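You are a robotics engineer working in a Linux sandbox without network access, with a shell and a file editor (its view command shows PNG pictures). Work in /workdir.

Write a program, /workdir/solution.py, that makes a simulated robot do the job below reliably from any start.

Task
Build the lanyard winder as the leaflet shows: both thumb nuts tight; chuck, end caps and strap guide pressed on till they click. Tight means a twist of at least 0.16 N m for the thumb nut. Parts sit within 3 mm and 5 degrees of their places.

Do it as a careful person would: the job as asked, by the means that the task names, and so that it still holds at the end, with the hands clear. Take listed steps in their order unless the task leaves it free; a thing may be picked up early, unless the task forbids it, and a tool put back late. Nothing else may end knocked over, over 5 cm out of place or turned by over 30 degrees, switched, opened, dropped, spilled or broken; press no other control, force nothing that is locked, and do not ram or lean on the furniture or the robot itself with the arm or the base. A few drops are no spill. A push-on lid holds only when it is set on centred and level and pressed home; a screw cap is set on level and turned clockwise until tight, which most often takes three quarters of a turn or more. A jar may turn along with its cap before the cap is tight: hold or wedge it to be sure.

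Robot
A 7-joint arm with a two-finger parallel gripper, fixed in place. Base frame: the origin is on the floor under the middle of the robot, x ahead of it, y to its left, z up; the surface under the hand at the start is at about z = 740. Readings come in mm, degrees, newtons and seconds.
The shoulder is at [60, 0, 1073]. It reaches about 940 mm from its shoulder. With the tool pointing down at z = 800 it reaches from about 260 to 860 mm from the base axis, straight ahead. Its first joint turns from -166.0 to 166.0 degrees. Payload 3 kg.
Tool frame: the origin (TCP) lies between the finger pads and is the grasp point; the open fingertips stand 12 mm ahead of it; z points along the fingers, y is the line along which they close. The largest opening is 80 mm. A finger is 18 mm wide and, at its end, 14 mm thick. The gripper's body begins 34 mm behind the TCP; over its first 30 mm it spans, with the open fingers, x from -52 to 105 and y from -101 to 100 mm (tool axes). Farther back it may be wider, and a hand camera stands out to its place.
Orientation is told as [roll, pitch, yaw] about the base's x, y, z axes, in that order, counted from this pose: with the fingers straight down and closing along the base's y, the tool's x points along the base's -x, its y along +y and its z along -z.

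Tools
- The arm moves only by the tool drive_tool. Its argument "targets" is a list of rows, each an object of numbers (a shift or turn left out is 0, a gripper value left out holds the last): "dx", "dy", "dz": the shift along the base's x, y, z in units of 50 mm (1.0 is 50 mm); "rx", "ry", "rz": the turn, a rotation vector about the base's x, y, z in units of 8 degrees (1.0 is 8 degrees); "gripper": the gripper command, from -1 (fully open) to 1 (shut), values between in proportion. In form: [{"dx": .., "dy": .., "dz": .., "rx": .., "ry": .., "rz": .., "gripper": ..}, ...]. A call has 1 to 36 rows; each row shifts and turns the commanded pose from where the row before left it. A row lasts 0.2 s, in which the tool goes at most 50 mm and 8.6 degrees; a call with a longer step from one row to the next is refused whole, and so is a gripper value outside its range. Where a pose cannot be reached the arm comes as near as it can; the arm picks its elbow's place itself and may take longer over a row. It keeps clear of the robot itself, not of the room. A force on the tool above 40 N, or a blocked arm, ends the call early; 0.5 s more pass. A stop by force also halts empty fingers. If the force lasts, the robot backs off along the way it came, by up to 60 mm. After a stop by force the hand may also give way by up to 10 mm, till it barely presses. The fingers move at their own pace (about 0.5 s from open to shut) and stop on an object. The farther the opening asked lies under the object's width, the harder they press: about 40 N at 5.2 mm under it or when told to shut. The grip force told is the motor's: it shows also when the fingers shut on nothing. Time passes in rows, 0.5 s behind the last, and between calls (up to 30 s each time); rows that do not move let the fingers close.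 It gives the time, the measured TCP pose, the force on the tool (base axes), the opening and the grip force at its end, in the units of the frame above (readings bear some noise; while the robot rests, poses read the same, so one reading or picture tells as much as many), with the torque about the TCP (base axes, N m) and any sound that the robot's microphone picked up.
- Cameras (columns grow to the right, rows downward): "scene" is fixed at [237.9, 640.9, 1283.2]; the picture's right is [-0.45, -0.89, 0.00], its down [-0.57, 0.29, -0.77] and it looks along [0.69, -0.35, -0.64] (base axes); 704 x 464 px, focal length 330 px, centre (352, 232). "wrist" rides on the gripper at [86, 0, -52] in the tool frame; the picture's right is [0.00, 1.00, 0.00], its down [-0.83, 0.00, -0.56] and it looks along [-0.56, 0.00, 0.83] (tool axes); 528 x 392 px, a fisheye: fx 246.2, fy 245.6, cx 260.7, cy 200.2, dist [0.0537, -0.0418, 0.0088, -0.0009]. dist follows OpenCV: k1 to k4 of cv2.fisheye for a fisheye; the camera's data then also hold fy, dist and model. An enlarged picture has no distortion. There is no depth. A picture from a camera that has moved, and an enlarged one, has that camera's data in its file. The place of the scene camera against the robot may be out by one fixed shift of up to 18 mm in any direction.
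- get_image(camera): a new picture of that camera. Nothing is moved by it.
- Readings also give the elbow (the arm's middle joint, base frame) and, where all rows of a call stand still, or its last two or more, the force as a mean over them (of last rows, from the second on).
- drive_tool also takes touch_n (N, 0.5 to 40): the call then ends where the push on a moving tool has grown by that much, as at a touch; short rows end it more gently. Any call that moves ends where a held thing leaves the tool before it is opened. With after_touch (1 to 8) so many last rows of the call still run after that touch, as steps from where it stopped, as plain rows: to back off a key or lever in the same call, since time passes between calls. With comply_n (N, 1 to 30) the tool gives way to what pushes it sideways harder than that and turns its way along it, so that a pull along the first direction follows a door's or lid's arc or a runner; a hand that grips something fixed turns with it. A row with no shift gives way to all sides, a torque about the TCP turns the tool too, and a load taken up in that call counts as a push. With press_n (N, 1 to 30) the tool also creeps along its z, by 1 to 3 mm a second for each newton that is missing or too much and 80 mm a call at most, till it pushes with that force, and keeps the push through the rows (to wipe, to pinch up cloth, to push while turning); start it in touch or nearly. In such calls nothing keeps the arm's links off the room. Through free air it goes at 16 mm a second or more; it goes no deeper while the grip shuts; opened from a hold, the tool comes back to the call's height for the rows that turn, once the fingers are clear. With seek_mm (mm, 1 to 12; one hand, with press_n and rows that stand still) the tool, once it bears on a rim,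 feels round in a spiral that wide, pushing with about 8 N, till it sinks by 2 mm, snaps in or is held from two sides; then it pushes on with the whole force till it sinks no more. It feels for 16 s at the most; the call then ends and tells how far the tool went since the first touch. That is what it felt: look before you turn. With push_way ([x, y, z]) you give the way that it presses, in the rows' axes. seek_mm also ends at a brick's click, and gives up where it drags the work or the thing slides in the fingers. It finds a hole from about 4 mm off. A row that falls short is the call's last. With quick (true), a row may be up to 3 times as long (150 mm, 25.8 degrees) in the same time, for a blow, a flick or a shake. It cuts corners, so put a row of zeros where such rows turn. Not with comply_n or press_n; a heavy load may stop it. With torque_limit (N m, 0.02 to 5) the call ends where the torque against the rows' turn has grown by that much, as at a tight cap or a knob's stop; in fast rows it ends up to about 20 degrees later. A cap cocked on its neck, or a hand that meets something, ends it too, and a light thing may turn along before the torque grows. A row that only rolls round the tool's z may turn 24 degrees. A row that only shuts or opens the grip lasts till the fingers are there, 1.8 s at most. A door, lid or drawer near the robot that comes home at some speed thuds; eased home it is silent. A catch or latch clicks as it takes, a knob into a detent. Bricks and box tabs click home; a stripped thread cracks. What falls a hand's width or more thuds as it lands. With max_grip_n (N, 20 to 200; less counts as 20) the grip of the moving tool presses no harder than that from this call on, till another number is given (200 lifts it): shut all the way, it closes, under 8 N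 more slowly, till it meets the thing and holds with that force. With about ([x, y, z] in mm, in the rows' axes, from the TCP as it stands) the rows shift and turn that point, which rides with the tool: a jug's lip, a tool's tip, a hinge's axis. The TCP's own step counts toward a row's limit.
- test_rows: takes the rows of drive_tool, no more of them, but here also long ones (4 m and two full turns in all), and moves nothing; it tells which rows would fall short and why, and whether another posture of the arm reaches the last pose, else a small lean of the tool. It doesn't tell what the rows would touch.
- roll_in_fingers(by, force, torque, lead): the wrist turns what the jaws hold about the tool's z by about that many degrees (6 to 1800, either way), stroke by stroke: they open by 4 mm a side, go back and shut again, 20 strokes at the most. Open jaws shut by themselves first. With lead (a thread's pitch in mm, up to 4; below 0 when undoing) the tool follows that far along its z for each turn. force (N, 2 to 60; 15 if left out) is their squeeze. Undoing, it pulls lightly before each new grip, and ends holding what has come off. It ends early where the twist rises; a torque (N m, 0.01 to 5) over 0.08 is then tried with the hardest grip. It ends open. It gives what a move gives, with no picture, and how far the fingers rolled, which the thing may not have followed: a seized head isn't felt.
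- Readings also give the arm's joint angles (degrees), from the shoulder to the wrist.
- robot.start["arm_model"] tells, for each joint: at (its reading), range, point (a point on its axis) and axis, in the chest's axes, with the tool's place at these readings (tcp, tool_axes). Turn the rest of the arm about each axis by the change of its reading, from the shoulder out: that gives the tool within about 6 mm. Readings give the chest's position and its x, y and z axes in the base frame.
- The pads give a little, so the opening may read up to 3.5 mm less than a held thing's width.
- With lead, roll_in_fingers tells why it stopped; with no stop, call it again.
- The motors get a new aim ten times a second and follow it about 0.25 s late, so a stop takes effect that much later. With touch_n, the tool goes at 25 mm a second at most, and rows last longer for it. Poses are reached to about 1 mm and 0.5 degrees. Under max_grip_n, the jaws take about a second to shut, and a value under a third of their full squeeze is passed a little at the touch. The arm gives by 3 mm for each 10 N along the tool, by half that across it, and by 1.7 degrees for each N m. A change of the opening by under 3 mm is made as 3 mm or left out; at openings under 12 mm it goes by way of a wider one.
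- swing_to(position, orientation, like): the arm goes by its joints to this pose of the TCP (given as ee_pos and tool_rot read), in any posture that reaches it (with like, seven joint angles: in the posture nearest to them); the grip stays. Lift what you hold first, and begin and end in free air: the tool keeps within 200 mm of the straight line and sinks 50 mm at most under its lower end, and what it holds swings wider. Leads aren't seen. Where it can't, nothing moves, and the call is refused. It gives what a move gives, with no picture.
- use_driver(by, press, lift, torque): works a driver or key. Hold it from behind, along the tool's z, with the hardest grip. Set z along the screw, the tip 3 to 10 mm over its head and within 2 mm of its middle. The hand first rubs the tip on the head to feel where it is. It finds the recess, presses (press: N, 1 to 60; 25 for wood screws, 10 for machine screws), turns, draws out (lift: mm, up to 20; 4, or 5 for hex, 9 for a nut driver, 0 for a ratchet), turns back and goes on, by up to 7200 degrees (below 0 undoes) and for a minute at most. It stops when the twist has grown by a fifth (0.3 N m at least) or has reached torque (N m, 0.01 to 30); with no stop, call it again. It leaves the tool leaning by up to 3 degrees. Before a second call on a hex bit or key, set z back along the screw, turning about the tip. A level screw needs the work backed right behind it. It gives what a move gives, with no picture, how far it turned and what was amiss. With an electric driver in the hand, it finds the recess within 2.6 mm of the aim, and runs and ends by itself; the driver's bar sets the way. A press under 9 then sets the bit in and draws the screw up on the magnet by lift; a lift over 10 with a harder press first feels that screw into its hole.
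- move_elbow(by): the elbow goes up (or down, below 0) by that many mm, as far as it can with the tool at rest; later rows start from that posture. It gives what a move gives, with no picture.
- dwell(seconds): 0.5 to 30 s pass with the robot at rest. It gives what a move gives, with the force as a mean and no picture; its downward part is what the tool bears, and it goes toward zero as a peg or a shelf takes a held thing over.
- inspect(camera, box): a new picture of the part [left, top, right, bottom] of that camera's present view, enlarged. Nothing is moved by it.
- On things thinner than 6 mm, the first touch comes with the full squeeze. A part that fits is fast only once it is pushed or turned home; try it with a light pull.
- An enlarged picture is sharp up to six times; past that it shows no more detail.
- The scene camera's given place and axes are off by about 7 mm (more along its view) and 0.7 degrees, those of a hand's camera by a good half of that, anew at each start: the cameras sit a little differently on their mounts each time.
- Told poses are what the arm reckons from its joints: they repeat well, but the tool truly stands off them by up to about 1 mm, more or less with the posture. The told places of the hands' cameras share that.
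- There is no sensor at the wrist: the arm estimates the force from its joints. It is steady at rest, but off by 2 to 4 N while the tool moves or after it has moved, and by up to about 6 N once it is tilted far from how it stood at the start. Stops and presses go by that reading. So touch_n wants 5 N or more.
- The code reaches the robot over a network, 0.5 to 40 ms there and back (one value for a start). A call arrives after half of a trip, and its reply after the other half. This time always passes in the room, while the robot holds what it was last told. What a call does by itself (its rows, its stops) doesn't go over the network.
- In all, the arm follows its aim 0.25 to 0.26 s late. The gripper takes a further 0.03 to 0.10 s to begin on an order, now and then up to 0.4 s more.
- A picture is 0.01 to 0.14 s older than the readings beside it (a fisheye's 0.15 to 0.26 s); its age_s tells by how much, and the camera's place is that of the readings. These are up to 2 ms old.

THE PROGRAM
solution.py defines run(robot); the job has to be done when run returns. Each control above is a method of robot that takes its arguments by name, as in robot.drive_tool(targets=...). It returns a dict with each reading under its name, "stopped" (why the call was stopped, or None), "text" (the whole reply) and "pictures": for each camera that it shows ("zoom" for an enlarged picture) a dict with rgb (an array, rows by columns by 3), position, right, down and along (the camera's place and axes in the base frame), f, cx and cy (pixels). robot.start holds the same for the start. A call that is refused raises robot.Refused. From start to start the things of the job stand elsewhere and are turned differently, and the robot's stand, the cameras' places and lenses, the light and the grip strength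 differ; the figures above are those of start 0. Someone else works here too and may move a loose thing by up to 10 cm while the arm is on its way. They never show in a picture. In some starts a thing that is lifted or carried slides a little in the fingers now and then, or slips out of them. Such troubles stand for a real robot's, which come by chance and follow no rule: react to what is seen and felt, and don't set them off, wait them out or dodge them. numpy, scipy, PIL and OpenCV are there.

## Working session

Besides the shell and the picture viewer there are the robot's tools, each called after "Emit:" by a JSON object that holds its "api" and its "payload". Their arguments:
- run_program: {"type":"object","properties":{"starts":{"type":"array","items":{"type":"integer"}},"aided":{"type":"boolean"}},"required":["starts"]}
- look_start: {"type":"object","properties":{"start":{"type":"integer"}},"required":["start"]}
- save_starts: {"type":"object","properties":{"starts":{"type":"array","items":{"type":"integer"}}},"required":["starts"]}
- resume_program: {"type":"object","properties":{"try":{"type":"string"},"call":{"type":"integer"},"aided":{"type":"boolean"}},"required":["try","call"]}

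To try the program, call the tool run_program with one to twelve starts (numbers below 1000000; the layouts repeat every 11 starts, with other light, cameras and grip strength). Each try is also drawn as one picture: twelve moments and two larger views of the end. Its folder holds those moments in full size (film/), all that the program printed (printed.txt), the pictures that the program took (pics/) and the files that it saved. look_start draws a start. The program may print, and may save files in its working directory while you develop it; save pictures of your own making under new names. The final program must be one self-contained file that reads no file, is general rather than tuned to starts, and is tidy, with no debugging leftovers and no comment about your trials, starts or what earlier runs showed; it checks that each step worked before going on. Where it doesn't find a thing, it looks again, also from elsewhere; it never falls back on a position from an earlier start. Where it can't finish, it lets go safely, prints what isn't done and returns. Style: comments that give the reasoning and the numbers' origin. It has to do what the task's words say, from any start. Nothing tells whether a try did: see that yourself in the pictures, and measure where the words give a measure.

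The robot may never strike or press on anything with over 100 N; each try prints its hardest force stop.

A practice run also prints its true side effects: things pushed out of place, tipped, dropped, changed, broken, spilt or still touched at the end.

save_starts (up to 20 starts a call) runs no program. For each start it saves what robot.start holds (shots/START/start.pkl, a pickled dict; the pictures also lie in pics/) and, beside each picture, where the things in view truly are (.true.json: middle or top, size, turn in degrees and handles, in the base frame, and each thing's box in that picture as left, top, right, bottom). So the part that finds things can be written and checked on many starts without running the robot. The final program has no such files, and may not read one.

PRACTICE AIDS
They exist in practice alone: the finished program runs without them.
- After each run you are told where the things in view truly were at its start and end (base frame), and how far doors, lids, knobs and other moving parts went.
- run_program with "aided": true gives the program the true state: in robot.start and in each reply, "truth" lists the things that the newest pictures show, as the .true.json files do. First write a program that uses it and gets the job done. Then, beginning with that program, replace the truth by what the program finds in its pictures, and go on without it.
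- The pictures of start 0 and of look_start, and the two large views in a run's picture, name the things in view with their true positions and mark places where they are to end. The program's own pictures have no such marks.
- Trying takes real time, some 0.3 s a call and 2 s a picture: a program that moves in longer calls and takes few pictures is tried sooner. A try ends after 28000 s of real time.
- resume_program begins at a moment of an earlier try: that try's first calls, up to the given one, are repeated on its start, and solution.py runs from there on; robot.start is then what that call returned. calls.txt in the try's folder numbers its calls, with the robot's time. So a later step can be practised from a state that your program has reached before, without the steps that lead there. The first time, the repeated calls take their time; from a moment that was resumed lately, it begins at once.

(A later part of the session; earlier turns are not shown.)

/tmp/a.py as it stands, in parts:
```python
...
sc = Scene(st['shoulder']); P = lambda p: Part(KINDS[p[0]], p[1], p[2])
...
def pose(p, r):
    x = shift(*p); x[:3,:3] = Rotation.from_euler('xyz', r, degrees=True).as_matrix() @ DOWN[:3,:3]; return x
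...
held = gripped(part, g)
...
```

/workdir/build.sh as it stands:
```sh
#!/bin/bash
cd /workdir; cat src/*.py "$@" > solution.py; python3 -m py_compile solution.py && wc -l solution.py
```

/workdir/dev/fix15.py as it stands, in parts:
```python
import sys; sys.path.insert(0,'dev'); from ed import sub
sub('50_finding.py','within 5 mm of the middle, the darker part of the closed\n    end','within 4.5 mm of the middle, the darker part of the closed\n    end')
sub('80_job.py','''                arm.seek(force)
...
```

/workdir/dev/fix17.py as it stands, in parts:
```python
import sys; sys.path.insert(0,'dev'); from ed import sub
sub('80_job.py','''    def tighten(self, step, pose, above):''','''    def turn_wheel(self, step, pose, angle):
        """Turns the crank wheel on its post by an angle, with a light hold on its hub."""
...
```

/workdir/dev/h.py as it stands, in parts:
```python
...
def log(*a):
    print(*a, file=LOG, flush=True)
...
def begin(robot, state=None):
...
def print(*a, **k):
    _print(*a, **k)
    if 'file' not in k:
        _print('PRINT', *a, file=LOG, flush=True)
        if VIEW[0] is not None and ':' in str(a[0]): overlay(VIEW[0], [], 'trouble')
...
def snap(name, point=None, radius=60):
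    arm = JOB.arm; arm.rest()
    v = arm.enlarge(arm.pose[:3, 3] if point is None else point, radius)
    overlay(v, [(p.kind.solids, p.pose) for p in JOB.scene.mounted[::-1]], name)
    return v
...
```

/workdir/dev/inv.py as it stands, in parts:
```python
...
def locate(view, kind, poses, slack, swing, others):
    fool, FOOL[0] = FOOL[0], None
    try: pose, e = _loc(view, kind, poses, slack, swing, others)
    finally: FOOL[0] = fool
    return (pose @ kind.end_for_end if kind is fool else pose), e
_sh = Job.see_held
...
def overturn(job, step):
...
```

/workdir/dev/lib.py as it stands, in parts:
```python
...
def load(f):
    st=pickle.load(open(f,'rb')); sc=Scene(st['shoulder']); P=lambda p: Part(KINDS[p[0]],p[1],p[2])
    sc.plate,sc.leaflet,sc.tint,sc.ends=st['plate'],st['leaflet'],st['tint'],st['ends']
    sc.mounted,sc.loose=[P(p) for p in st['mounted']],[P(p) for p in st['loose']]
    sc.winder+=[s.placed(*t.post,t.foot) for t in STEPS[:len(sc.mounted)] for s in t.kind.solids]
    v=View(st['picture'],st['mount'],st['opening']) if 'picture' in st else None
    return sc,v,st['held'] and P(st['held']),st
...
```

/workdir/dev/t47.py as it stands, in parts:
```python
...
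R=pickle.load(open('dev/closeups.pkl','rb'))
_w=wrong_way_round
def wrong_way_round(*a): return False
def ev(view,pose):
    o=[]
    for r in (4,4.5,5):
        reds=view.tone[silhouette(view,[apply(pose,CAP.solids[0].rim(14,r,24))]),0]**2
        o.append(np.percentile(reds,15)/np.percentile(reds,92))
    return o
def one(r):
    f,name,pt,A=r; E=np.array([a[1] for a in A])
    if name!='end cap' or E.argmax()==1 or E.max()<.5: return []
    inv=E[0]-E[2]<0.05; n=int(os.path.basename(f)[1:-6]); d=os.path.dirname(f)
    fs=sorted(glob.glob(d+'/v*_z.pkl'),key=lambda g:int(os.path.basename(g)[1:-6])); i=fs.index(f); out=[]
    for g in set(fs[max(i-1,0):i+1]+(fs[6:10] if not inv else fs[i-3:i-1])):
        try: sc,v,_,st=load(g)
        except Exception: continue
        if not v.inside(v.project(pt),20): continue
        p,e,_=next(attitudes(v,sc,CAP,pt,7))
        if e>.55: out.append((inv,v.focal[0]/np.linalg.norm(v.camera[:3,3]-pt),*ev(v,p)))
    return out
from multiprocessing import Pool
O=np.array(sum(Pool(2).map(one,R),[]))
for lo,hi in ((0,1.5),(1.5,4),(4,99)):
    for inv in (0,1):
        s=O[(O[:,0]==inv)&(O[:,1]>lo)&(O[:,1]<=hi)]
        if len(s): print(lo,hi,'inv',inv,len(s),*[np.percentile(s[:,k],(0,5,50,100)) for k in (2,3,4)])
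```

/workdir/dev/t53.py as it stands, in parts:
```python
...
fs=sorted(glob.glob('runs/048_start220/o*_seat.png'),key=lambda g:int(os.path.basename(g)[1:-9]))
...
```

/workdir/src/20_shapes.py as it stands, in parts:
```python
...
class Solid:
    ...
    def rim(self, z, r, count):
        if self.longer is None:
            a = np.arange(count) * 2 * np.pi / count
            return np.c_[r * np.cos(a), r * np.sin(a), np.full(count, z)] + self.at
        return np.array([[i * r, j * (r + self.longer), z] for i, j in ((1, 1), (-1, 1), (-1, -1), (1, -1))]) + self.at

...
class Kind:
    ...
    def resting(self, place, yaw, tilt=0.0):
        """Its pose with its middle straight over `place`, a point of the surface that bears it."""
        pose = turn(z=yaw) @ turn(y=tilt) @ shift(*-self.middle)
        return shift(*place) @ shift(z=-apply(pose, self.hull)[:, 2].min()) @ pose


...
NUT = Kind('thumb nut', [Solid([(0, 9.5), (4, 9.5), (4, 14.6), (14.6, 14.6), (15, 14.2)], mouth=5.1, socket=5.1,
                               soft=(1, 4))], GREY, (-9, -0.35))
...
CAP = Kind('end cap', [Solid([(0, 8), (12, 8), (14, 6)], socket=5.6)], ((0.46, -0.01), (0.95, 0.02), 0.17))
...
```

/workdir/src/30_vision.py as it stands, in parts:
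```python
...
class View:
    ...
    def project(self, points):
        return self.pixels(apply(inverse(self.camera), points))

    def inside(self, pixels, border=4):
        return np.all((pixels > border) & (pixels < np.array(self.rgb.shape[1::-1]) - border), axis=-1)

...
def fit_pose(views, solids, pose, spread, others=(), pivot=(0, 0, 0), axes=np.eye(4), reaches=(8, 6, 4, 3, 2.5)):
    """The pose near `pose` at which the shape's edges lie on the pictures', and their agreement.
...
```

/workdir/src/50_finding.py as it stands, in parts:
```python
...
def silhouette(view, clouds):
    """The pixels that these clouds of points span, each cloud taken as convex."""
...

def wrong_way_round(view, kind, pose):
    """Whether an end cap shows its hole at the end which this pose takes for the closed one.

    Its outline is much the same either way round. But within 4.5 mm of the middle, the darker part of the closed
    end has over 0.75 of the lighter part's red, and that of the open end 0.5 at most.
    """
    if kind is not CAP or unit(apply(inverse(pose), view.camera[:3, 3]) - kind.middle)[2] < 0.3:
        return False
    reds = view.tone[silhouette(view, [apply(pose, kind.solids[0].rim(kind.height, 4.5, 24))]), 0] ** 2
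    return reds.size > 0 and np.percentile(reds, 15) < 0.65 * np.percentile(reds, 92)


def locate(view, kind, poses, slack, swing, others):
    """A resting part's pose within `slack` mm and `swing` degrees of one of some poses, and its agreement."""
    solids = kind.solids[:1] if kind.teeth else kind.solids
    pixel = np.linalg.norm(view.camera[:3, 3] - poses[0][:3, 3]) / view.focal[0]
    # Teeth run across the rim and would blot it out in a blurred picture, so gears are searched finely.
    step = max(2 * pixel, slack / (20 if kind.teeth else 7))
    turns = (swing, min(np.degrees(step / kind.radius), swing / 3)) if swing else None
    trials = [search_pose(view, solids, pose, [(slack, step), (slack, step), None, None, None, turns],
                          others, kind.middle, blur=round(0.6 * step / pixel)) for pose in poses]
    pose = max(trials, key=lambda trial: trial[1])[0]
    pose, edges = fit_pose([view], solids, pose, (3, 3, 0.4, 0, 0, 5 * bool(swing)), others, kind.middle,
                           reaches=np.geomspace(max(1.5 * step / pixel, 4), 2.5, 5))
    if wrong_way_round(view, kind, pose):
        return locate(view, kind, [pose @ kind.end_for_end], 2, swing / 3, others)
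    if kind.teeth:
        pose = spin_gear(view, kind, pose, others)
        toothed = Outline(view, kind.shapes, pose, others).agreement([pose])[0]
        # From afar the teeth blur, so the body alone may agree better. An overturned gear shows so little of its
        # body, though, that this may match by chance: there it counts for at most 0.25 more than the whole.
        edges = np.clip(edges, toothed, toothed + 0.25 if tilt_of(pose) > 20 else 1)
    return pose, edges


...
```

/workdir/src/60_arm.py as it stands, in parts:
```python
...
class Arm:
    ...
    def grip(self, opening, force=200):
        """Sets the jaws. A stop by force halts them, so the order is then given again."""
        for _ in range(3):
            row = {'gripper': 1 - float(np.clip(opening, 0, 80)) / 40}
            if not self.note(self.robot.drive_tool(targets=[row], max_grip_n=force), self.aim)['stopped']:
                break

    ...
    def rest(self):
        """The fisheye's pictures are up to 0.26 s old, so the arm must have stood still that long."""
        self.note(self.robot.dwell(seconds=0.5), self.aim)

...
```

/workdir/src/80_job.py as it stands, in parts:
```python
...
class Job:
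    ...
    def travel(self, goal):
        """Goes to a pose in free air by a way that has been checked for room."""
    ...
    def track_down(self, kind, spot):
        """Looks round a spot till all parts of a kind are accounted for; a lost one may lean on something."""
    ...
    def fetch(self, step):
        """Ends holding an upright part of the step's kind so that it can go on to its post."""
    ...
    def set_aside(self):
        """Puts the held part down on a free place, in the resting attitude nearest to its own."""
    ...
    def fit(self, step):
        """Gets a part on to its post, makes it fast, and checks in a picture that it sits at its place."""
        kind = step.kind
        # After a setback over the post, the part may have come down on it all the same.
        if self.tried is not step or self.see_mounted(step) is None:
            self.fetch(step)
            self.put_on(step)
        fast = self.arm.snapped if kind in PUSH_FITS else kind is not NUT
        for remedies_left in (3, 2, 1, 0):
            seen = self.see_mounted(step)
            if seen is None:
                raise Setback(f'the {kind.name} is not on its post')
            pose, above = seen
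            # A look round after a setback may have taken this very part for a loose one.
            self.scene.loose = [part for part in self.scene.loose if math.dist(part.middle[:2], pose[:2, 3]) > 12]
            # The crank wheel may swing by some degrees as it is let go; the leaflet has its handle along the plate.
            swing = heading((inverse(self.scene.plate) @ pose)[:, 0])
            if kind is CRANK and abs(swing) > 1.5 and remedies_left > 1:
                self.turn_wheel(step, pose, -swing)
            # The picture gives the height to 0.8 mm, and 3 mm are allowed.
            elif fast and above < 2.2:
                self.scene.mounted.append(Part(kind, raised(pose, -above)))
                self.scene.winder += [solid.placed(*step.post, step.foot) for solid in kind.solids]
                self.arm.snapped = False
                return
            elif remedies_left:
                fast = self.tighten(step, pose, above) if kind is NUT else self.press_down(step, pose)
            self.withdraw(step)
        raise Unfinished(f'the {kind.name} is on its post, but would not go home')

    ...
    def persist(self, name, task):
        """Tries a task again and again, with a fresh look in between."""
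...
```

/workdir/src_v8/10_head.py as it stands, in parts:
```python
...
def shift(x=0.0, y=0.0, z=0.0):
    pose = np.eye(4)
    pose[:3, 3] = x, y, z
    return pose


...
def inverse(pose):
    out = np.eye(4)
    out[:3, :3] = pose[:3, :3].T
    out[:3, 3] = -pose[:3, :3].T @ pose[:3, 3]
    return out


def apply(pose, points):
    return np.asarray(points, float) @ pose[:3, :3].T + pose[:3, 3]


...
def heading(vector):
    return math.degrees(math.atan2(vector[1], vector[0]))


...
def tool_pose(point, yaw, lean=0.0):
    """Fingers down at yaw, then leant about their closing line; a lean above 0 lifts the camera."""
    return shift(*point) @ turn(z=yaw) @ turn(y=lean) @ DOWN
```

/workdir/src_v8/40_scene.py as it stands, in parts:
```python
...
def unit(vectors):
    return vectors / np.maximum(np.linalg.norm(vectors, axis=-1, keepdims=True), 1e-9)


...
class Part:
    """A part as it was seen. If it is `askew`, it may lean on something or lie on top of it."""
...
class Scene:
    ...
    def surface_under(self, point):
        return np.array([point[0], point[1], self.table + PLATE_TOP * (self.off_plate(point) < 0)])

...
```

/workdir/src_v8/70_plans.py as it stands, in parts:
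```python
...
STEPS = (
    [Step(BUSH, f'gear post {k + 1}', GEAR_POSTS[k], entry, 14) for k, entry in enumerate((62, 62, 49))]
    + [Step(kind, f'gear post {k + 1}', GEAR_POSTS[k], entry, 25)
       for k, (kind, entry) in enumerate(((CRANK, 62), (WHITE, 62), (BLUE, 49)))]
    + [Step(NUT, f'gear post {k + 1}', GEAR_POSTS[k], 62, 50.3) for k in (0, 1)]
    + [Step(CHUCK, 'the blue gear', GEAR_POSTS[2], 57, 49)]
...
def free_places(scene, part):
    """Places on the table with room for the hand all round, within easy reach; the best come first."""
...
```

View /workdir/v/a.png

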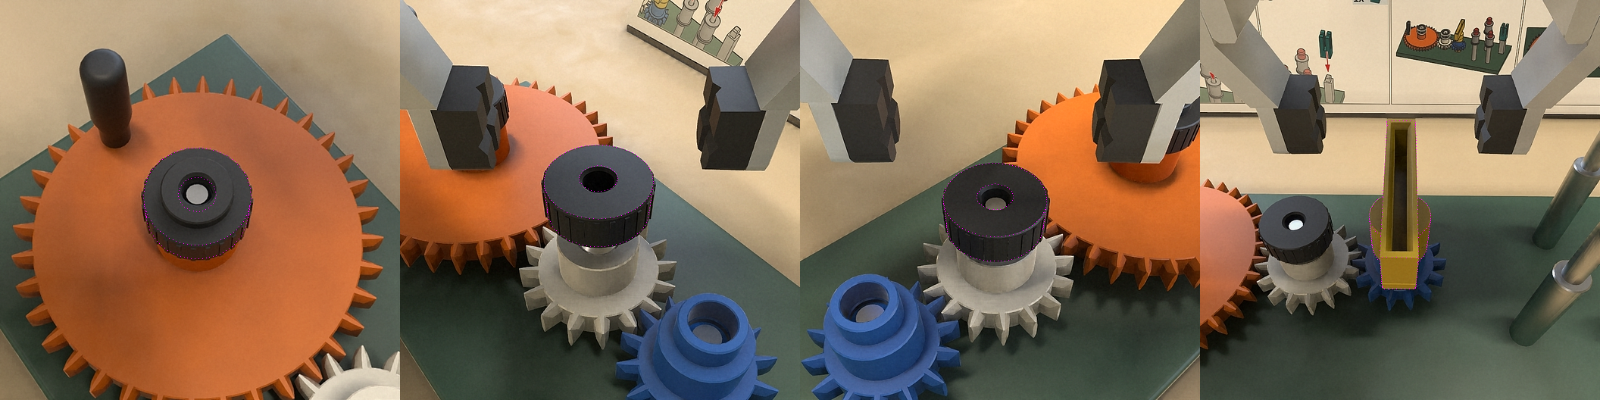

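```bash
cd /workdir && cat > dev/fix18.py <<'E'
import sys,re; sys.path.insert(0,'dev'); from ed import sub
s=open('src/50_finding.py').read()
old=s[s.index('def wrong_way_round'):s.index('def locate(')]
sub('50_finding.py',old,'''def wrong_way_round(view, kind, pose):
    """Whether a nut or an end cap shows its foot where this pose has its top; their outlines hardly tell."""
    if kind not in (NUT, CAP) or unit(apply(inverse(pose), view.camera[:3, 3]) - kind.middle)[2] < 0.3:
        return False
    if kind is NUT:
        # With its 4 mm boss on that face, the shape agrees about as well if the boss is there, and 0.2 less if not.
        plain, bossed = (fit_pose([view], kind.solids, guess, (1.5, 1.5, 1.5, 0, 0, 0))[1]
                         for guess in (pose, pose @ shift(z=4) @ kind.end_for_end))
        return bossed > plain - 0.1
    # Round its middle, the darker part of a cap's top has over 0.75 of the lighter part's red; its hole has under 0.5.
    reds = view.tone[silhouette(view, [apply(pose, kind.solids[0].rim(kind.height, 4.5, 24))]), 0] ** 2
    return reds.size > 0 and np.percentile(reds, 15) < 0.65 * np.percentile(reds, 92)


''')
sub('50_finding.py','[pose @ kind.end_for_end], 2, swing / 3','[pose @ kind.end_for_end], slack, swing / 3')
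sub('80_job.py','elif fast and above < 2.2:','elif fast and abs(above) < 2.2:')
E
python dev/fix18.py
grep -H "see_mounted.*above -[23]\." runs/0[234]*/log.txt | cut -c1-130
python - <<'E'
s=open('/workdir/dev/t53.py').read()
s=s[:s.index('BOSS=')]+'''
_w=wrong_way_round
def wrong_way_round(*a): return False
def mg(v,pose):
    a,b=(fit_pose([v],NUT.solids,g,(1.5,1.5,1.5,0,0,0))[1] for g in (pose,pose@shift(z=4)@NUT.end_for_end)); return a,a-b
def one(j):
    o=[]; d=os.path.dirname(j[0]); fs=sorted(glob.glob(d+'/v*_z.pkl'),key=lambda g:int(os.path.basename(g)[1:-6]))
    for k,f in enumerate([*j[:2],*fs[6:10]]):
        try: sc,v,_,st=load(f)
        except Exception:
            if k==0: return []
            continue
        if not v.inside(v.project(j[2]),20):
            if k==0: return []
            continue
        pl=sc.surface_under(j[2]); r=[locate(v,NUT,[NUT.resting(pl,0,t)],7,0,[]) for t in (0,180)]
        if k==0:
            if max(r[0][1],r[1][1])<.42: return []
            inv=r[0][1]-r[1][1]<.1
        if k>1 and inv: break
        if r[0][1]>.4: o.append((inv,v.focal[0]/np.linalg.norm(v.camera[:3,3]-j[2]),*mg(v,r[0][0])))
    return o
from multiprocessing import Pool
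O=np.array(sum(Pool(2).map(one,jobs),[]))
print(O[O[:,0]==1])
for lo,hi in ((0,1.5),(1.5,4),(4,99)):
    s=O[(O[:,0]==0)&(O[:,1]>lo)&(O[:,1]<=hi)]; print(lo,hi,len(s),np.percentile(s[:,3],(0,2,5,50,100)))
'''
open('/workdir/dev/t54.py','w').write(s)
E
python dev/t54.py
```

```text
runs/026_start20/log.txt:see_mounted uvz [14.11 -0.04 46.57] tilt 0.0 yaw -2.8 above -2.19 agree 0.37
runs/026_start20/log.txt:see_mounted uvz [14.17 -0.22 45.94] tilt 0.0 yaw 1.8 above -2.99 agree 0.37
runs/032_start119/log.txt:see_mounted uvz [14.04 -0.88 46.15] tilt 0.0 yaw -0.2 above -3.12 agree 0.57
runs/032_start119/log.txt:see_mounted uvz [13.47 -0.46 46.61] tilt 0.0 yaw 0.5 above -2.23 agree 0.38
runs/048_start220/log.txt:see_mounted uvz [-109.75   -0.8    47.03] tilt 0.0 yaw 0.0 above -3.35 agree 0.69
runs/048_start220/log.txt:see_mounted uvz [-109.55   -1.07   47.98] tilt 0.0 yaw 0.2 above -2.70 agree 0.73
runs/048_start241/log.txt:see_mounted uvz [-109.52   -0.4    47.42] tilt 0.0 yaw 0.2 above -3.17 agree 0.76
runs/048_start241/log.txt:see_mounted uvz [-109.44   -0.11   46.94] tilt 0.0 yaw 0.1 above -3.62 agree 0.68
runs/048_start241/log.txt:see_mounted uvz [-109.25   -0.19   47.31] tilt 0.0 yaw 0.2 above -3.44 agree 0.74
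[[ 1.    7.7   0.67 -0.12]
 [ 1.    1.92  0.74  0.01]
 [ 1.    7.93  0.69 -0.04]
 [ 1.    2.    0.77  0.03]
 [ 1.    1.91  0.83  0.01]
 [ 1.    7.59  0.66 -0.02]
 [ 1.    1.91  0.8   0.01]
 [ 1.    7.62  0.66 -0.02]
 [ 1.    7.74  0.49 -0.17]
 [ 1.    1.93  0.79 -0.02]
 [ 1.    7.63  0.72  0.01]
 [ 1.    1.92  0.81  0.  ]]
0 1.5 99 [0.16 0.18 0.2  0.29 0.44]
1.5 4 79 [0.18 0.21 0.23 0.28 0.34]
4 99 79 [0.19 0.21 0.21 0.34 0.42]
```

```bash
cd /workdir && sed -i 's/    return (pose @ kind.end_for_end if kind is fool else pose), e/    return (pose @ shift(z=4 * (kind is NUT and 60 < tilt_of(pose) < 120)) @ kind.end_for_end if kind is fool else pose), e/' dev/inv.py && cat > dev/inv2.py <<'E'
# nuts only: stand one on its head, or let it fall askew, and fetch it again
def run(robot):
    job = begin(robot); job.persist('survey', job.survey); step = STEPS[6]; rng = np.random.default_rng(int(job.scene.plate[0, 3] * 100))
    for k in range(8):
        try:
            if k % 2 == 0:
                if job.held: job.set_aside()
                overturn(job, step)
            else:
                place = free_places(job.scene, Part(NUT, job.arm.pose @ job.held.pose))[0]
                job.travel(tool_pose(place + (0, 0, rng.uniform(40, 70)), heading(place - job.scene.shoulder), -45))
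                job.held = None; job.arm.grip(45); job.arm.rest(); job.track_down(NUT, place)
            t = job.arm.reply['clock']; log('===== fetch', k)
            job.persist('nut', lambda: job.fetch(step)); snap('got', radius=30); print('GOT', k, '%.0f s' % (job.arm.reply['clock'] - t))
        except Exception: print(traceback.format_exc()[-300:])
E
./build.sh dev/h.py dev/inv.py dev/inv2.py
```

```text
2387 solution.py
```

Emit:
{"api": "run_program", "payload": {"starts": [220,241,226,248]}}

```text
start 220: the simulator could not run this start; take another

start 241: the program ran to its end; ended at 503 s after 185 calls; force stops 0; side effects: none; picture: runs/049_start241/film.png
truly, at the start (base frame, mm): brass bush middle [607.0, 547.0, 745.0], turned 121.0 degrees; brass bush middle [538.0, 493.0, 745.0], turned 51.0 degrees; brass bush middle [456.0, 294.0, 745.0], turned -134.0 degrees; crank wheel middle [725.0, 449.0, 765.0], turned 173.0 degrees; white gear middle [380.0, 281.0, 752.0], turned 62.0 degrees; blue gear middle [709.0, 601.0, 756.0], turned -4.0 degrees; guide roller middle [722.0, -123.0, 754.0], turned 107.0 degrees; guide roller middle [663.0, -122.0, 754.0], turned -88.0 degrees; guide roller middle [745.0, 69.0, 754.0], turned -9.0 degrees; thumb nut middle [402.0, -230.0, 747.0], turned 140.0 degrees; thumb nut middle [511.0, 60.0, 747.0], turned 6.0 degrees; card chuck middle [760.0, -228.0, 752.0], turned -158.0 degrees; end cap middle [492.0, -20.0, 747.0], turned -64.0 degrees; end cap middle [472.0, -138.0, 747.0], turned -11.0 degrees; end cap middle [461.0, -243.0, 747.0], turned -64.0 degrees; strap guide middle [657.0, -211.0, 750.0], turned -146.0 degrees
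truly, at the end (base frame, mm): brass bush middle [607.0, 547.0, 745.0], turned 121.0 degrees; brass bush middle [538.0, 493.0, 745.0], turned 51.0 degrees; brass bush middle [456.0, 294.0, 745.0], turned -134.0 degrees; crank wheel middle [725.0, 449.0, 765.0], turned 173.0 degrees; white gear middle [380.0, 281.0, 752.0], turned 62.0 degrees; blue gear middle [709.0, 601.0, 756.0], turned -4.0 degrees; guide roller middle [722.0, -123.0, 754.0], turned 107.0 degrees; guide roller middle [663.0, -122.0, 754.0], turned -88.0 degrees; guide roller middle [745.0, 69.0, 754.0], turned -9.0 degrees; thumb nut middle [402.0, -230.0, 747.0], turned 140.0 degrees; thumb nut middle [421.0, 512.0, 747.0], turned -93.0 degrees; card chuck middle [760.0, -228.0, 752.0], turned -158.0 degrees; end cap middle [492.0, -20.0, 747.0], turned -64.0 degrees; end cap middle [472.0, -138.0, 747.0], turned -11.0 degrees; end cap middle [461.0, -243.0, 747.0], turned -64.0 degrees; strap guide middle [657.0, -211.0, 750.0], turned -146.0 degrees
OVERTURNED thumb nut
GOT 0 61 s
in call
    try: r = f(**k)
             ~^^^^^
           ~~~~~~~~~~~~^^
Refused: row 1 steps farther than a row can; nothing moved

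all last):
  File "solution.py", line 2379, in run
    if job.held: job.set_aside()
                 ~~~~~~~~~~~~~^^
  File "solution.py", line 1894, in set_aside
    raise Setback(f'there is no place to put the {part.kind.name} down')
<run_path>.Setback: there is no place to put the thumb nut down

nut: no thumb nut is to be seen
nut: no thumb nut is to be seen
nut: no thumb nut is to be seen
nut: no thumb nut is to be seen
nut: no thumb nut is to be seen
nut: no thumb nut is to be seen
nut: no thumb nut is to be seen
nut: no thumb nut is to be seen
nut', lambda: job.fetch(step)); snap('got', radius=30); print('GOT', k, '%.0f s' % (job.arm.reply['clock'] - t))
    ~~~~~~~~~~~^^^^^^^^^^^^^^^^^^^^^^^^^^^^^^^^
  File "solution.py", line 2125, in persist
    raise Unfinished(f'{name} failed {TRIES} times')
<run_path>.Unfinished: nut failed 8 times

k (most recent call last):
  File "solution.py", line 2380, in run
    overturn(job, step)
    ~~~~~~~~^^^^^^^^^^^
  File "solution.py", line 2342, in overturn
    if part.upright: print('OVERTURNED', kind.name); break
       ^^^^^^^^^^^^
AttributeError: 'NoneType' object has no attribute 'upright'

Traceback (most recent call last):
  File "solution.py", line 2382, in run
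    place = free_places(job.scene, Part(NUT, job.arm.pose @ job.held.pose))[0]
                                                            ^^^^^^^^^^^^^
AttributeError: 'NoneType' object has no attribute 'pose'

k (most recent call last):
  File "solution.py", line 2380, in run
    overturn(job, step)
    ~~~~~~~~^^^^^^^^^^^
  File "solution.py", line 2342, in overturn
    if part.upright: print('OVERTURNED', kind.name); break
       ^^^^^^^^^^^^
AttributeError: 'NoneType' object has no attribute 'upright'

Traceback (most recent call last):
  File "solution.py", line 2382, in run
    place = free_places(job.scene, Part(NUT, job.arm.pose @ job.held.pose))[0]
                                                            ^^^^^^^^^^^^^
AttributeError: 'NoneType' object has no attribute 'pose'

start 226: the program ran to its end; ended at 247 s after 166 calls; force stops 0; side effects: wnd nut is still touched; picture: runs/049_start226/film.png
truly, at the start (base frame, mm): brass bush middle [502.0, 55.0, 745.0], turned -63.0 degrees; brass bush middle [442.0, 195.0, 745.0], turned -32.0 degrees; brass bush middle [536.0, 440.0, 745.0], turned 87.0 degrees; crank wheel middle [738.0, 415.0, 765.0], turned -89.0 degrees; white gear middle [591.0, 271.0, 752.0], turned -50.0 degrees; blue gear middle [503.0, 303.0, 756.0], turned -21.0 degrees; guide roller middle [618.0, -254.0, 754.0], turned -125.0 degrees; guide roller middle [703.0, -219.0, 754.0], turned -65.0 degrees; guide roller middle [492.0, -298.0, 754.0], turned 122.0 degrees; thumb nut middle [737.0, -287.0, 747.0], turned 168.0 degrees; thumb nut middle [395.0, -285.0, 747.0], turned -8.0 degrees; card chuck middle [508.0, -488.0, 752.0], turned 81.0 degrees; end cap middle [535.0, -238.0, 747.0],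 turned -96.0 degrees; end cap middle [526.0, -388.0, 747.0], turned 156.0 degrees; strap guide middle [653.0, -328.0, 750.0], turned 72.0 degrees; winder base middle [620.0, 10.0, 795.0], turned -90.0 degrees
truly, at the end (base frame, mm): brass bush middle [502.0, 55.0, 745.0], turned -63.0 degrees; brass bush middle [442.0, 195.0, 745.0], turned -32.0 degrees; brass bush middle [536.0, 440.0, 745.0], turned 87.0 degrees; crank wheel middle [738.0, 415.0, 765.0], turned -89.0 degrees; white gear middle [591.0, 271.0, 752.0], turned -50.0 degrees; blue gear middle [503.0, 303.0, 756.0], turned -21.0 degrees; guide roller middle [618.0, -254.0, 754.0], turned -125.0 degrees; guide roller middle [703.0, -219.0, 754.0], turned -65.0 degrees; guide roller middle [492.0, -298.0, 754.0], turned 122.0 degrees; thumb nut middle [737.0, -287.0, 747.0], turned 168.0 degrees; thumb nut middle [356.0, -394.0, 826.0], turned 94.0 degrees; card chuck middle [508.0, -488.0, 752.0], turned 81.0 degrees; end cap middle [833.0, -191.0, 747.0], turned 158.0 degrees; end cap middle [535.0, -238.0, 747.0], turned -96.0 degrees; end cap middle [526.0, -388.0, 747.0], turned 156.0 degrees; strap guide middle [653.0, -328.0, 750.0], turned 72.0 degrees
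OVERTURNED thumb nut
GOT 0 65 s
in call
    try: r = f(**k)
             ~^^^^^
           ~~~~~~~~~~~~^^
Refused: row 1 steps farther than a row can; nothing moved

in call
    try: r = f(**k)
             ~^^^^^
           ~~~~~~~~~~~~^^
Refused: row 1 steps farther than a row can; nothing moved

in call
    try: r = f(**k)
             ~^^^^^
           ~~~~~~~~~~~~^^
Refused: row 1 steps farther than a row can; nothing moved

in call
    try: r = f(**k)
             ~^^^^^
           ~~~~~~~~~~~~^^
Refused: row 1 steps farther than a row can; nothing moved

in call
    try: r = f(**k)
             ~^^^^^
           ~~~~~~~~~~~~^^
Refused: row 1 steps farther than a row can; nothing moved

1838, in put_down
    self.travel(raised(drop, 30) @ inverse(self.held.pose))
    ~~~~~~~~~~~^^^^^^^^^^^^^^^^^^^^^^^^^^^^^^^^^^^^^^^^^^^^
  File "solution.py", line 1574, in travel
    raise Setback(f'the arm was held up ({self.arm.reply["stopped"]})')
<run_path>.Setback: the arm was held up (None)

ace - job.scene.shoulder), -45))
    ~~~~~~~~~~^^^^^^^^^^^^^^^^^^^^^^^^^^^^^^^^^^^^^^^^^^^^^^^^^^^^^^^^^^^^^^^^^^^^^^^^^^^^^^^^^^^^^^^^^^
  File "solution.py", line 1574, in travel
    raise Setback(f'the arm was held up ({self.arm.reply["stopped"]})')
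<run_path>.Setback: the arm was held up (None)

start 248: the simulator could not run this start; take another
```

```bash
cd /workdir && ls && wc -l src/*.py && cat dev/inv2.py && ls runs | tail -8 && cat runs/049_start226/log.txt | tail -80
```

```text
__pycache__
build.sh
dev
lg
pics
runs
shots
solution.py
src
src_v1
src_v2
src_v3
src_v4
src_v5
src_v6
src_v7
src_v8
start0
v
    91 src/10_head.py
   215 src/20_shapes.py
   181 src/30_vision.py
   165 src/40_scene.py
   336 src/50_finding.py
   138 src/60_arm.py
   392 src/70_plans.py
   639 src/80_job.py
  2157 total
# nuts only: stand one on its head, or let it fall askew, and fetch it again
def run(robot):
    job = begin(robot); job.persist('survey', job.survey); step = STEPS[6]; rng = np.random.default_rng(int(job.scene.plate[0, 3] * 100))
    for k in range(8):
        try:
            if k % 2 == 0:
                if job.held: job.set_aside()
                overturn(job, step)
            else:
                place = free_places(job.scene, Part(NUT, job.arm.pose @ job.held.pose))[0]
                job.travel(tool_pose(place + (0, 0, rng.uniform(40, 70)), heading(place - job.scene.shoulder), -45))
                job.held = None; job.arm.grip(45); job.arm.rest(); job.track_down(NUT, place)
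            t = job.arm.reply['clock']; log('===== fetch', k)
            job.persist('nut', lambda: job.fetch(step)); snap('got', radius=30); print('GOT', k, '%.0f s' % (job.arm.reply['clock'] - t))
        except Exception: print(traceback.format_exc()[-300:])
046_start247
048_start220
048_start235
048_start241
049_start220
049_start226
049_start241
049_start248
  #149 d {36 touch_n: 10} t236 P357.2 -384.0 834.1 R-33.1 -4.9 31.7 F-1.0 2.2 0.9 T-0.03 0.03 0.14 w28.3/40  out of reach, approached as far as the arm can: row 3 (row 3: joint 5, 7 at its end (1 is at the shoulder); short by 2.0 mm and 3.0 degrees) @j [-39, 19, -10, 132, 163, 4, 120]
    aim reset [ -1.8   -2.79  35.26 -28.62  -2.97  41.72]
  REFUSED drive_tool row 1 steps farther than a row can; nothing moved
PRINT in call
    try: r = f(**k)
             ~^^^^^
           ~~~~~~~~~~~~^^
Refused: row 1 steps farther than a row can; nothing moved

  #150 d {1} t237 P357.1 -384.2 834.8 R-33.1 -4.9 31.7 F-1.4 1.6 1.2 T0.02 -0.04 0.18 w28.3/40   @j [-39, 19, -9, 132, 163, 4, 120]
  #151 d {16} t238 P357.2 -384.3 834.7 R-33.1 -4.9 31.7 F-1.3 1.6 1.1 T0.01 -0.04 0.17 w28.3/40  out of reach, approached as far as the arm can: row 1 (row 1: joint 5, 7 at its end (1 is at the shoulder); short by 0.0 mm and 5.0 degrees) @j [-39, 19, -9, 132, 163, 4, 120]
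    aim reset [ -2.27  -3.97  -0.28 -24.64  46.13  63.81]
  #152 d {36 touch_n: 10} t238 P357.2 -384.3 834.7 R-33.1 -4.9 31.7 F-1.2 1.7 1.1 T0.01 -0.04 0.16 w28.3/40  out of reach, approached as far as the arm can: row 2 (row 2: joint 5, 7 at its end (1 is at the shoulder); short by 1.0 mm and 4.0 degrees) @j [-39, 19, -9, 132, 163, 4, 120]
    aim reset [ -1.74  -3.04  23.22 -17.66  34.75  49.8 ]
  REFUSED drive_tool row 1 steps farther than a row can; nothing moved
PRINT in call
    try: r = f(**k)
             ~^^^^^
           ~~~~~~~~~~~~^^
Refused: row 1 steps farther than a row can; nothing moved

  #153 d {1} t239 P357.2 -384.3 834.7 R-33.1 -4.9 31.7 F-1.3 1.6 1.1 T0.01 -0.03 0.17 w28.3/40   @j [-39, 19, -9, 132, 163, 4, 120]
  #154 d {16} t240 P355.1 -387.0 836.4 R-29.7 -6.6 29.4 F0.8 1.5 1.5 T-0.15 0.01 -0.01 w28.3/40  out of reach, approached as far as the arm can: row 3 (row 3: joint 5, 7 at its end (1 is at the shoulder); short by 0.0 mm and 4.0 degrees) @j [-52, 20, 2, 129, 162, -1, 120]
    aim reset [ -4.41  -6.64   1.42 -30.94  -6.63  56.01]
  #155 d {6} t241 P355.9 -386.5 835.6 R-28.8 -6.1 29.3 F-0.3 1.8 1.8 T0.05 -0.07 0.0 w28.3/40  out of reach, approached as far as the arm can: row 1 (row 1: joint 5, 7 at its end (1 is at the shoulder); short by 3.0 mm and 5.0 degrees) @j [-51, 20, 2, 128, 163, -2, 120]
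    aim reset [ -1.37  -2.76  23.15 -14.45  -2.53  27.58]
  #156 d {36 touch_n: 10} t242 P355.9 -386.8 833.3 R-27.7 -6.1 28.6 F-1.2 -0.2 3.8 T0.09 0.05 0.09 w28.3/39  out of reach, approached as far as the arm can: row 3 (row 3: joint 5, 7 at its end (1 is at the shoulder); short by 2.0 mm and 4.0 degrees) @j [-52, 21, 3, 127, 163, -4, 120]
    aim reset [ -2.96  -5.33  36.97 -25.32  -3.6   44.69]
  REFUSED drive_tool row 1 steps farther than a row can; nothing moved
PRINT in call
    try: r = f(**k)
             ~^^^^^
           ~~~~~~~~~~~~^^
Refused: row 1 steps farther than a row can; nothing moved

  #157 d {1} t243 P356.1 -386.9 835.7 R-27.7 -6.1 28.6 F-2.9 1.0 1.7 T-0.09 -0.16 0.13 w28.3/40   @j [-52, 21, 3, 127, 163, -4, 120]
  #158 d {16} t244 P356.1 -386.8 835.5 R-27.7 -6.1 28.6 F-3.0 1.1 1.7 T-0.09 -0.15 0.14 w28.3/40  out of reach, approached as far as the arm can: row 1 (row 1: joint 5, 7 at its end (1 is at the shoulder); short by 0.0 mm and 5.0 degrees) @j [-52, 21, 3, 127, 163, -4, 120]
    aim reset [ -3.37  -6.47   0.52 -18.24  44.82  63.74]
  #159 d {36 touch_n: 10} t245 P357.0 -387.5 835.1 R-28.4 -5.9 29.2 F-1.2 1.3 0.7 T-0.04 0.0 0.21 w28.3/40  out of reach, approached as far as the arm can: row 2 (row 2: joint 5, 7 at its end (1 is at the shoulder); short by 2.0 mm and 3.0 degrees) @j [-51, 21, 2, 128, 163, -3, 119]
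    aim reset [ -1.63  -5.55  38.16 -12.78  32.79  49.33]
  REFUSED drive_tool row 1 steps farther than a row can; nothing moved
PRINT in call
    try: r = f(**k)
             ~^^^^^
           ~~~~~~~~~~~~^^
Refused: row 1 steps farther than a row can; nothing moved

  #160 d {15} t246 P352.9 -390.6 835.0 R-25.0 -8.4 26.0 F0.8 -0.4 2.3 T0.23 0.26 0.16 w28.3/40  out of reach, approached as far as the arm can: row 3 (row 3: joint 5, 7 at its end (1 is at the shoulder); short by 2.0 mm and 4.0 degrees) @j [-63, 22, 13, 125, 163, -7, 120]
    aim reset [ -6.61 -10.24   0.02 -26.41  -7.17  55.4 ]
PRINT 1838, in put_down
    self.travel(raised(drop, 30) @ inverse(self.held.pose))
    ~~~~~~~~~~~^^^^^^^^^^^^^^^^^^^^^^^^^^^^^^^^^^^^^^^^^^^^
  File "solution.py", line 1574, in travel
    raise Setback(f'the arm was held up ({self.arm.reply["stopped"]})')
<run_path>.Setback: the arm was held up (None)

  #161 d {16} t246 P351.6 -391.2 835.5 R-24.7 -8.8 25.5 F0.4 -0.4 0.1 T0.11 0.16 0.21 w28.3/40  out of reach, approached as far as the arm can: row 1 (row 1: joint 5, 7 at its end (1 is at the shoulder); short by 2.0 mm and 4.0 degrees) @j [-65, 22, 14, 125, 163, -8, 120]
    aim reset [ -7.87 -10.87   0.52 -14.42  41.88  62.32]
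PRINT ace - job.scene.shoulder), -45))
    ~~~~~~~~~~^^^^^^^^^^^^^^^^^^^^^^^^^^^^^^^^^^^^^^^^^^^^^^^^^^^^^^^^^^^^^^^^^^^^^^^^^^^^^^^^^^^^^^^^^^
  File "solution.py", line 1574, in travel
    raise Setback(f'the arm was held up ({self.arm.reply["stopped"]})')
<run_path>.Setback: the arm was held up (None)
```

```bash
cd /workdir && cat src/10_head.py src/60_arm.py
```

```text
"""Builds the lanyard winder as its leaflet shows.

The leaflet's order is: three bushes, crank wheel, white gear, blue gear, two thumb nuts, chuck, three
rollers, three end caps, strap guide. Everything is found with the hand's camera, by laying the edges of
known shapes over its pictures; the plate's posts also serve to calibrate that camera. Each part is looked
at just before it is taken, stood up or brought nearer if need be, lined up with its post in one picture
of both, lowered by feel, made fast, and then checked in a picture. What goes wrong is tried again after
a fresh look.
"""
import copy
import itertools
import math
from functools import partial

import cv2
import numpy as np
from scipy.ndimage import map_coordinates, maximum_filter
from scipy.spatial.distance import cdist
from scipy.spatial.transform import Rotation

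TABLE = 740.0  # The table's height as given; the plate's fit then tells it exactly.


# ---------------------------------------------------------------- poses
# A pose is a 4 x 4 matrix, in mm. Angles are in degrees throughout.


def shift(x=0.0, y=0.0, z=0.0):
    pose = np.eye(4)
    pose[:3, 3] = x, y, z
    return pose


def turn(x=0.0, y=0.0, z=0.0):
    """The pose that turns by this rotation vector."""
    pose = np.eye(4)
    pose[:3, :3] = cv2.Rodrigues(np.radians([x, y, z]).astype(float))[0]
    return pose


def inverse(pose):
    out = np.eye(4)
    out[:3, :3] = pose[:3, :3].T
    out[:3, 3] = -pose[:3, :3].T @ pose[:3, 3]
    return out


def apply(pose, points):
    return np.asarray(points, float) @ pose[:3, :3].T + pose[:3, 3]


def rotation_vector(pose):
    return Rotation.from_matrix(pose[:3, :3]).as_rotvec(degrees=True)


def difference(start, goal):
    """The shift and the rotation vector, in base axes, that lead from one pose to another."""
    return goal[:3, 3] - start[:3, 3], rotation_vector(goal @ inverse(start))


def between(start, goal, share):
    step, spin = difference(start, goal)
    pose = turn(*spin * share) @ start
    pose[:3, 3] = start[:3, 3] + step * share
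    return pose


def moved_to(pose, point):
    out = pose.copy()
    out[:3, 3] = point
    return out


def heading(vector):
    return math.degrees(math.atan2(vector[1], vector[0]))


def wrap(angle, period=360.0):
    return (angle + period / 2) % period - period / 2


def tilt_of(pose):
    return math.degrees(math.acos(np.clip(pose[2, 2], -1, 1)))


DOWN = np.diag([-1.0, 1.0, -1.0, 1.0])


def tool_pose(point, yaw, lean=0.0):
    """Fingers down at yaw, then leant about their closing line; a lean above 0 lifts the camera."""
    return shift(*point) @ turn(z=yaw) @ turn(y=lean) @ DOWN


# ---------------------------------------------------------------- moving the arm


class Setback(Exception):
    """A try went wrong in a way that a fresh look and another try may mend."""


class Unfinished(Exception):
    """The job cannot be finished."""


class Slipped(Setback):
    """The part has left the fingers."""


def tilt_and_yaw(pose, shoulder):
    """A tool pose as a tilt (a rotation vector) after a yaw, the yaw counted as the last joint has to turn."""
    way = pose[:3, 2]
    tilt = unit(np.cross([0, 0, -1], way)) * math.degrees(math.acos(np.clip(-way[2], -1, 1)))
    expected = heading(pose[:3, 3] - shoulder) - Posture(pose[None], shoulder).last_joint[0]
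    return tilt, expected + wrap(heading(-(turn(*-tilt) @ pose)[:3, 0]) - expected)


def glide(start, goal, shoulder, step):
    """Poses from one pose to another, `step` mm apart at most, turning the way that the last joint allows."""
    ends = [np.hstack([pose[:3, 3], *tilt_and_yaw(pose, shoulder)]) for pose in (start, goal)]
    change = ends[1] - ends[0]
    # One degree moves the ends of the hand by 2 mm; a row may turn by 8.6 degrees.
    spin = np.linalg.norm(change[3:6]) + abs(change[6])
    count = max(1, math.ceil(max(np.linalg.norm(change[:3]) / step, spin / min(step / 2, 8))))
    return [shift(*x[:3]) @ turn(*x[3:6]) @ turn(z=x[6]) @ DOWN for x in np.linspace(*ends, count + 1)[1:]]


def raised(pose, height):
    return shift(z=height) @ pose


class Arm:
    """The robot's controls in terms of poses, with its latest readings."""

    def __init__(self, robot):
        self.robot = robot
        self.shoulder = np.add(robot.start['chest position'], robot.start['arm_model']['point'][0])
        self.snapped = False
        self.note(robot.start)
        picture = robot.start['pictures']['wrist']
        self.mount = moved_to(TOLD_MOUNT, apply(inverse(self.pose), np.array(picture['position'])))
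        self.lens = self.view_of(picture)

    def note(self, reply, aim=None):
        """Takes in the readings. `aim` is the pose that was commanded, unless the call chose its own."""
        self.reply = reply
        self.pose = shift(*reply['ee_pos'])
        self.pose[:3, :3] = Rotation.from_euler('xyz', reply['tool_rot'], degrees=True).as_matrix() @ DOWN[:3, :3]
        self.opening = reply['gripper_width']
        self.snapped |= any(sound in str(reply.get('heard')) for sound in ('snap', 'click'))
        # Rows count from the commanded pose, which isn't told. The joints stick and slip within 1 mm and half
        # a degree of it, so it is reckoned along and drawn a little toward each reading.
        followed = aim is not None and np.linalg.norm(np.r_[difference(aim, self.pose)] / [2, 2, 2, 1, 1, 1]) <= 1.5
        self.aim = between(aim, self.pose, 0.25) if followed and not reply['stopped'] else self.pose
        return reply

    @property
    def height(self):
        return self.pose[2, 3]

    def drive(self, poses, **options):
        """Goes through some poses, one a row; tells whether it got to the last without a stop.

        A call takes 36 rows, in units of 50 mm and 8 degrees.
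        """
        for first in range(0, len(poses), 36):
            batch = poses[first:first + 36]
            steps = [np.r_[difference(*pair)] / [50, 50, 50, 8, 8, 8] for pair in zip([self.aim] + batch, batch)]
            rows = [dict(zip(('dx', 'dy', 'dz', 'rx', 'ry', 'rz'), map(float, step))) for step in steps]
            if self.note(self.robot.drive_tool(targets=rows, **options), batch[-1])['stopped']:
                return False
        return True

    def move(self, goal, step, **options):
        return self.drive(glide(self.aim, goal, self.shoulder, step), **options)

    def feel(self, goal, touch=6.0):
        """Goes on till it touches, at 6 mm a second: stops come late, and at 25 mm a second they reach 80 N."""
        return self.move(goal, 1.2, touch_n=touch)

    def seek(self, force):
        """Feels round for the post under a part that bears on its rim, then pushes the part on with this force."""
        self.note(self.robot.drive_tool(targets=[{}] * 3, press_n=force, seek_mm=5, push_way=[0, 0, -1]))

    def roll_back(self, angle):
        """Turns the hand anticlockwise about its own axis; such rows may turn by 24 degrees."""
        turns = np.linspace(0, angle, math.ceil(abs(angle) / 23) + 1)[1:]
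        self.drive([self.aim @ turn(z=-part) for part in turns])

    def grip(self, opening, force=200):
        """Sets the jaws. A stop by force halts them, so the order is then given again."""
        for _ in range(3):
            row = {'gripper': 1 - float(np.clip(opening, 0, 80)) / 40}
            if not self.note(self.robot.drive_tool(targets=[row], max_grip_n=force), self.aim)['stopped']:
                break

    def close(self):
        """Shuts the jaws on a part, softly at first: as they square it, they wedge it against the table."""
        self.grip(0, 20)
        soft = self.reply['gripper_force']
        self.grip(0)
        # So small a change of the order may be left out; the part is square by now and can be taken anew.
        if self.reply['gripper_force'] < soft + 4:
            self.grip(self.opening + 5)
            self.grip(0)

    def raise_elbow(self):
        """The elbow drifts sideways as the tool turns, while clearances are reckoned with it up."""
        if np.linalg.norm(Posture(self.pose[None], self.shoulder).elbow[0] - self.reply['elbow']) > 45:
            self.note(self.robot.move_elbow(by=200))

    def rest(self):
        """The fisheye's pictures are up to 0.26 s old, so the arm must have stood still that long."""
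        self.note(self.robot.dwell(seconds=0.5), self.aim)

    def view_of(self, picture):
        return View(picture, self.pose[:3, 3], self.mount, self.opening)

    def look(self):
        return self.view_of(self.robot.get_image(camera='wrist')['pictures']['wrist'])

    def enlarge(self, point, radius):
        """An enlarged picture of what lies within `radius` mm of a point."""
        local = apply(inverse(self.pose @ self.mount), point)
        size = np.array(self.lens.rgb.shape[1::-1])
        # Past six times there is no more detail, and the rim of the fisheye doesn't enlarge well.
        half = np.clip(self.lens.focal[0] * math.atan(radius / np.linalg.norm(local)), 48, 150)
        middle = np.clip(self.lens.pixels(local), np.array([40, 2]) + half, size - [40, 2] - half)
        box = [int(value) for value in np.r_[middle - half, middle + half]]
        return self.view_of(self.robot.inspect(camera='wrist', box=box)['pictures']['zoom'])
```

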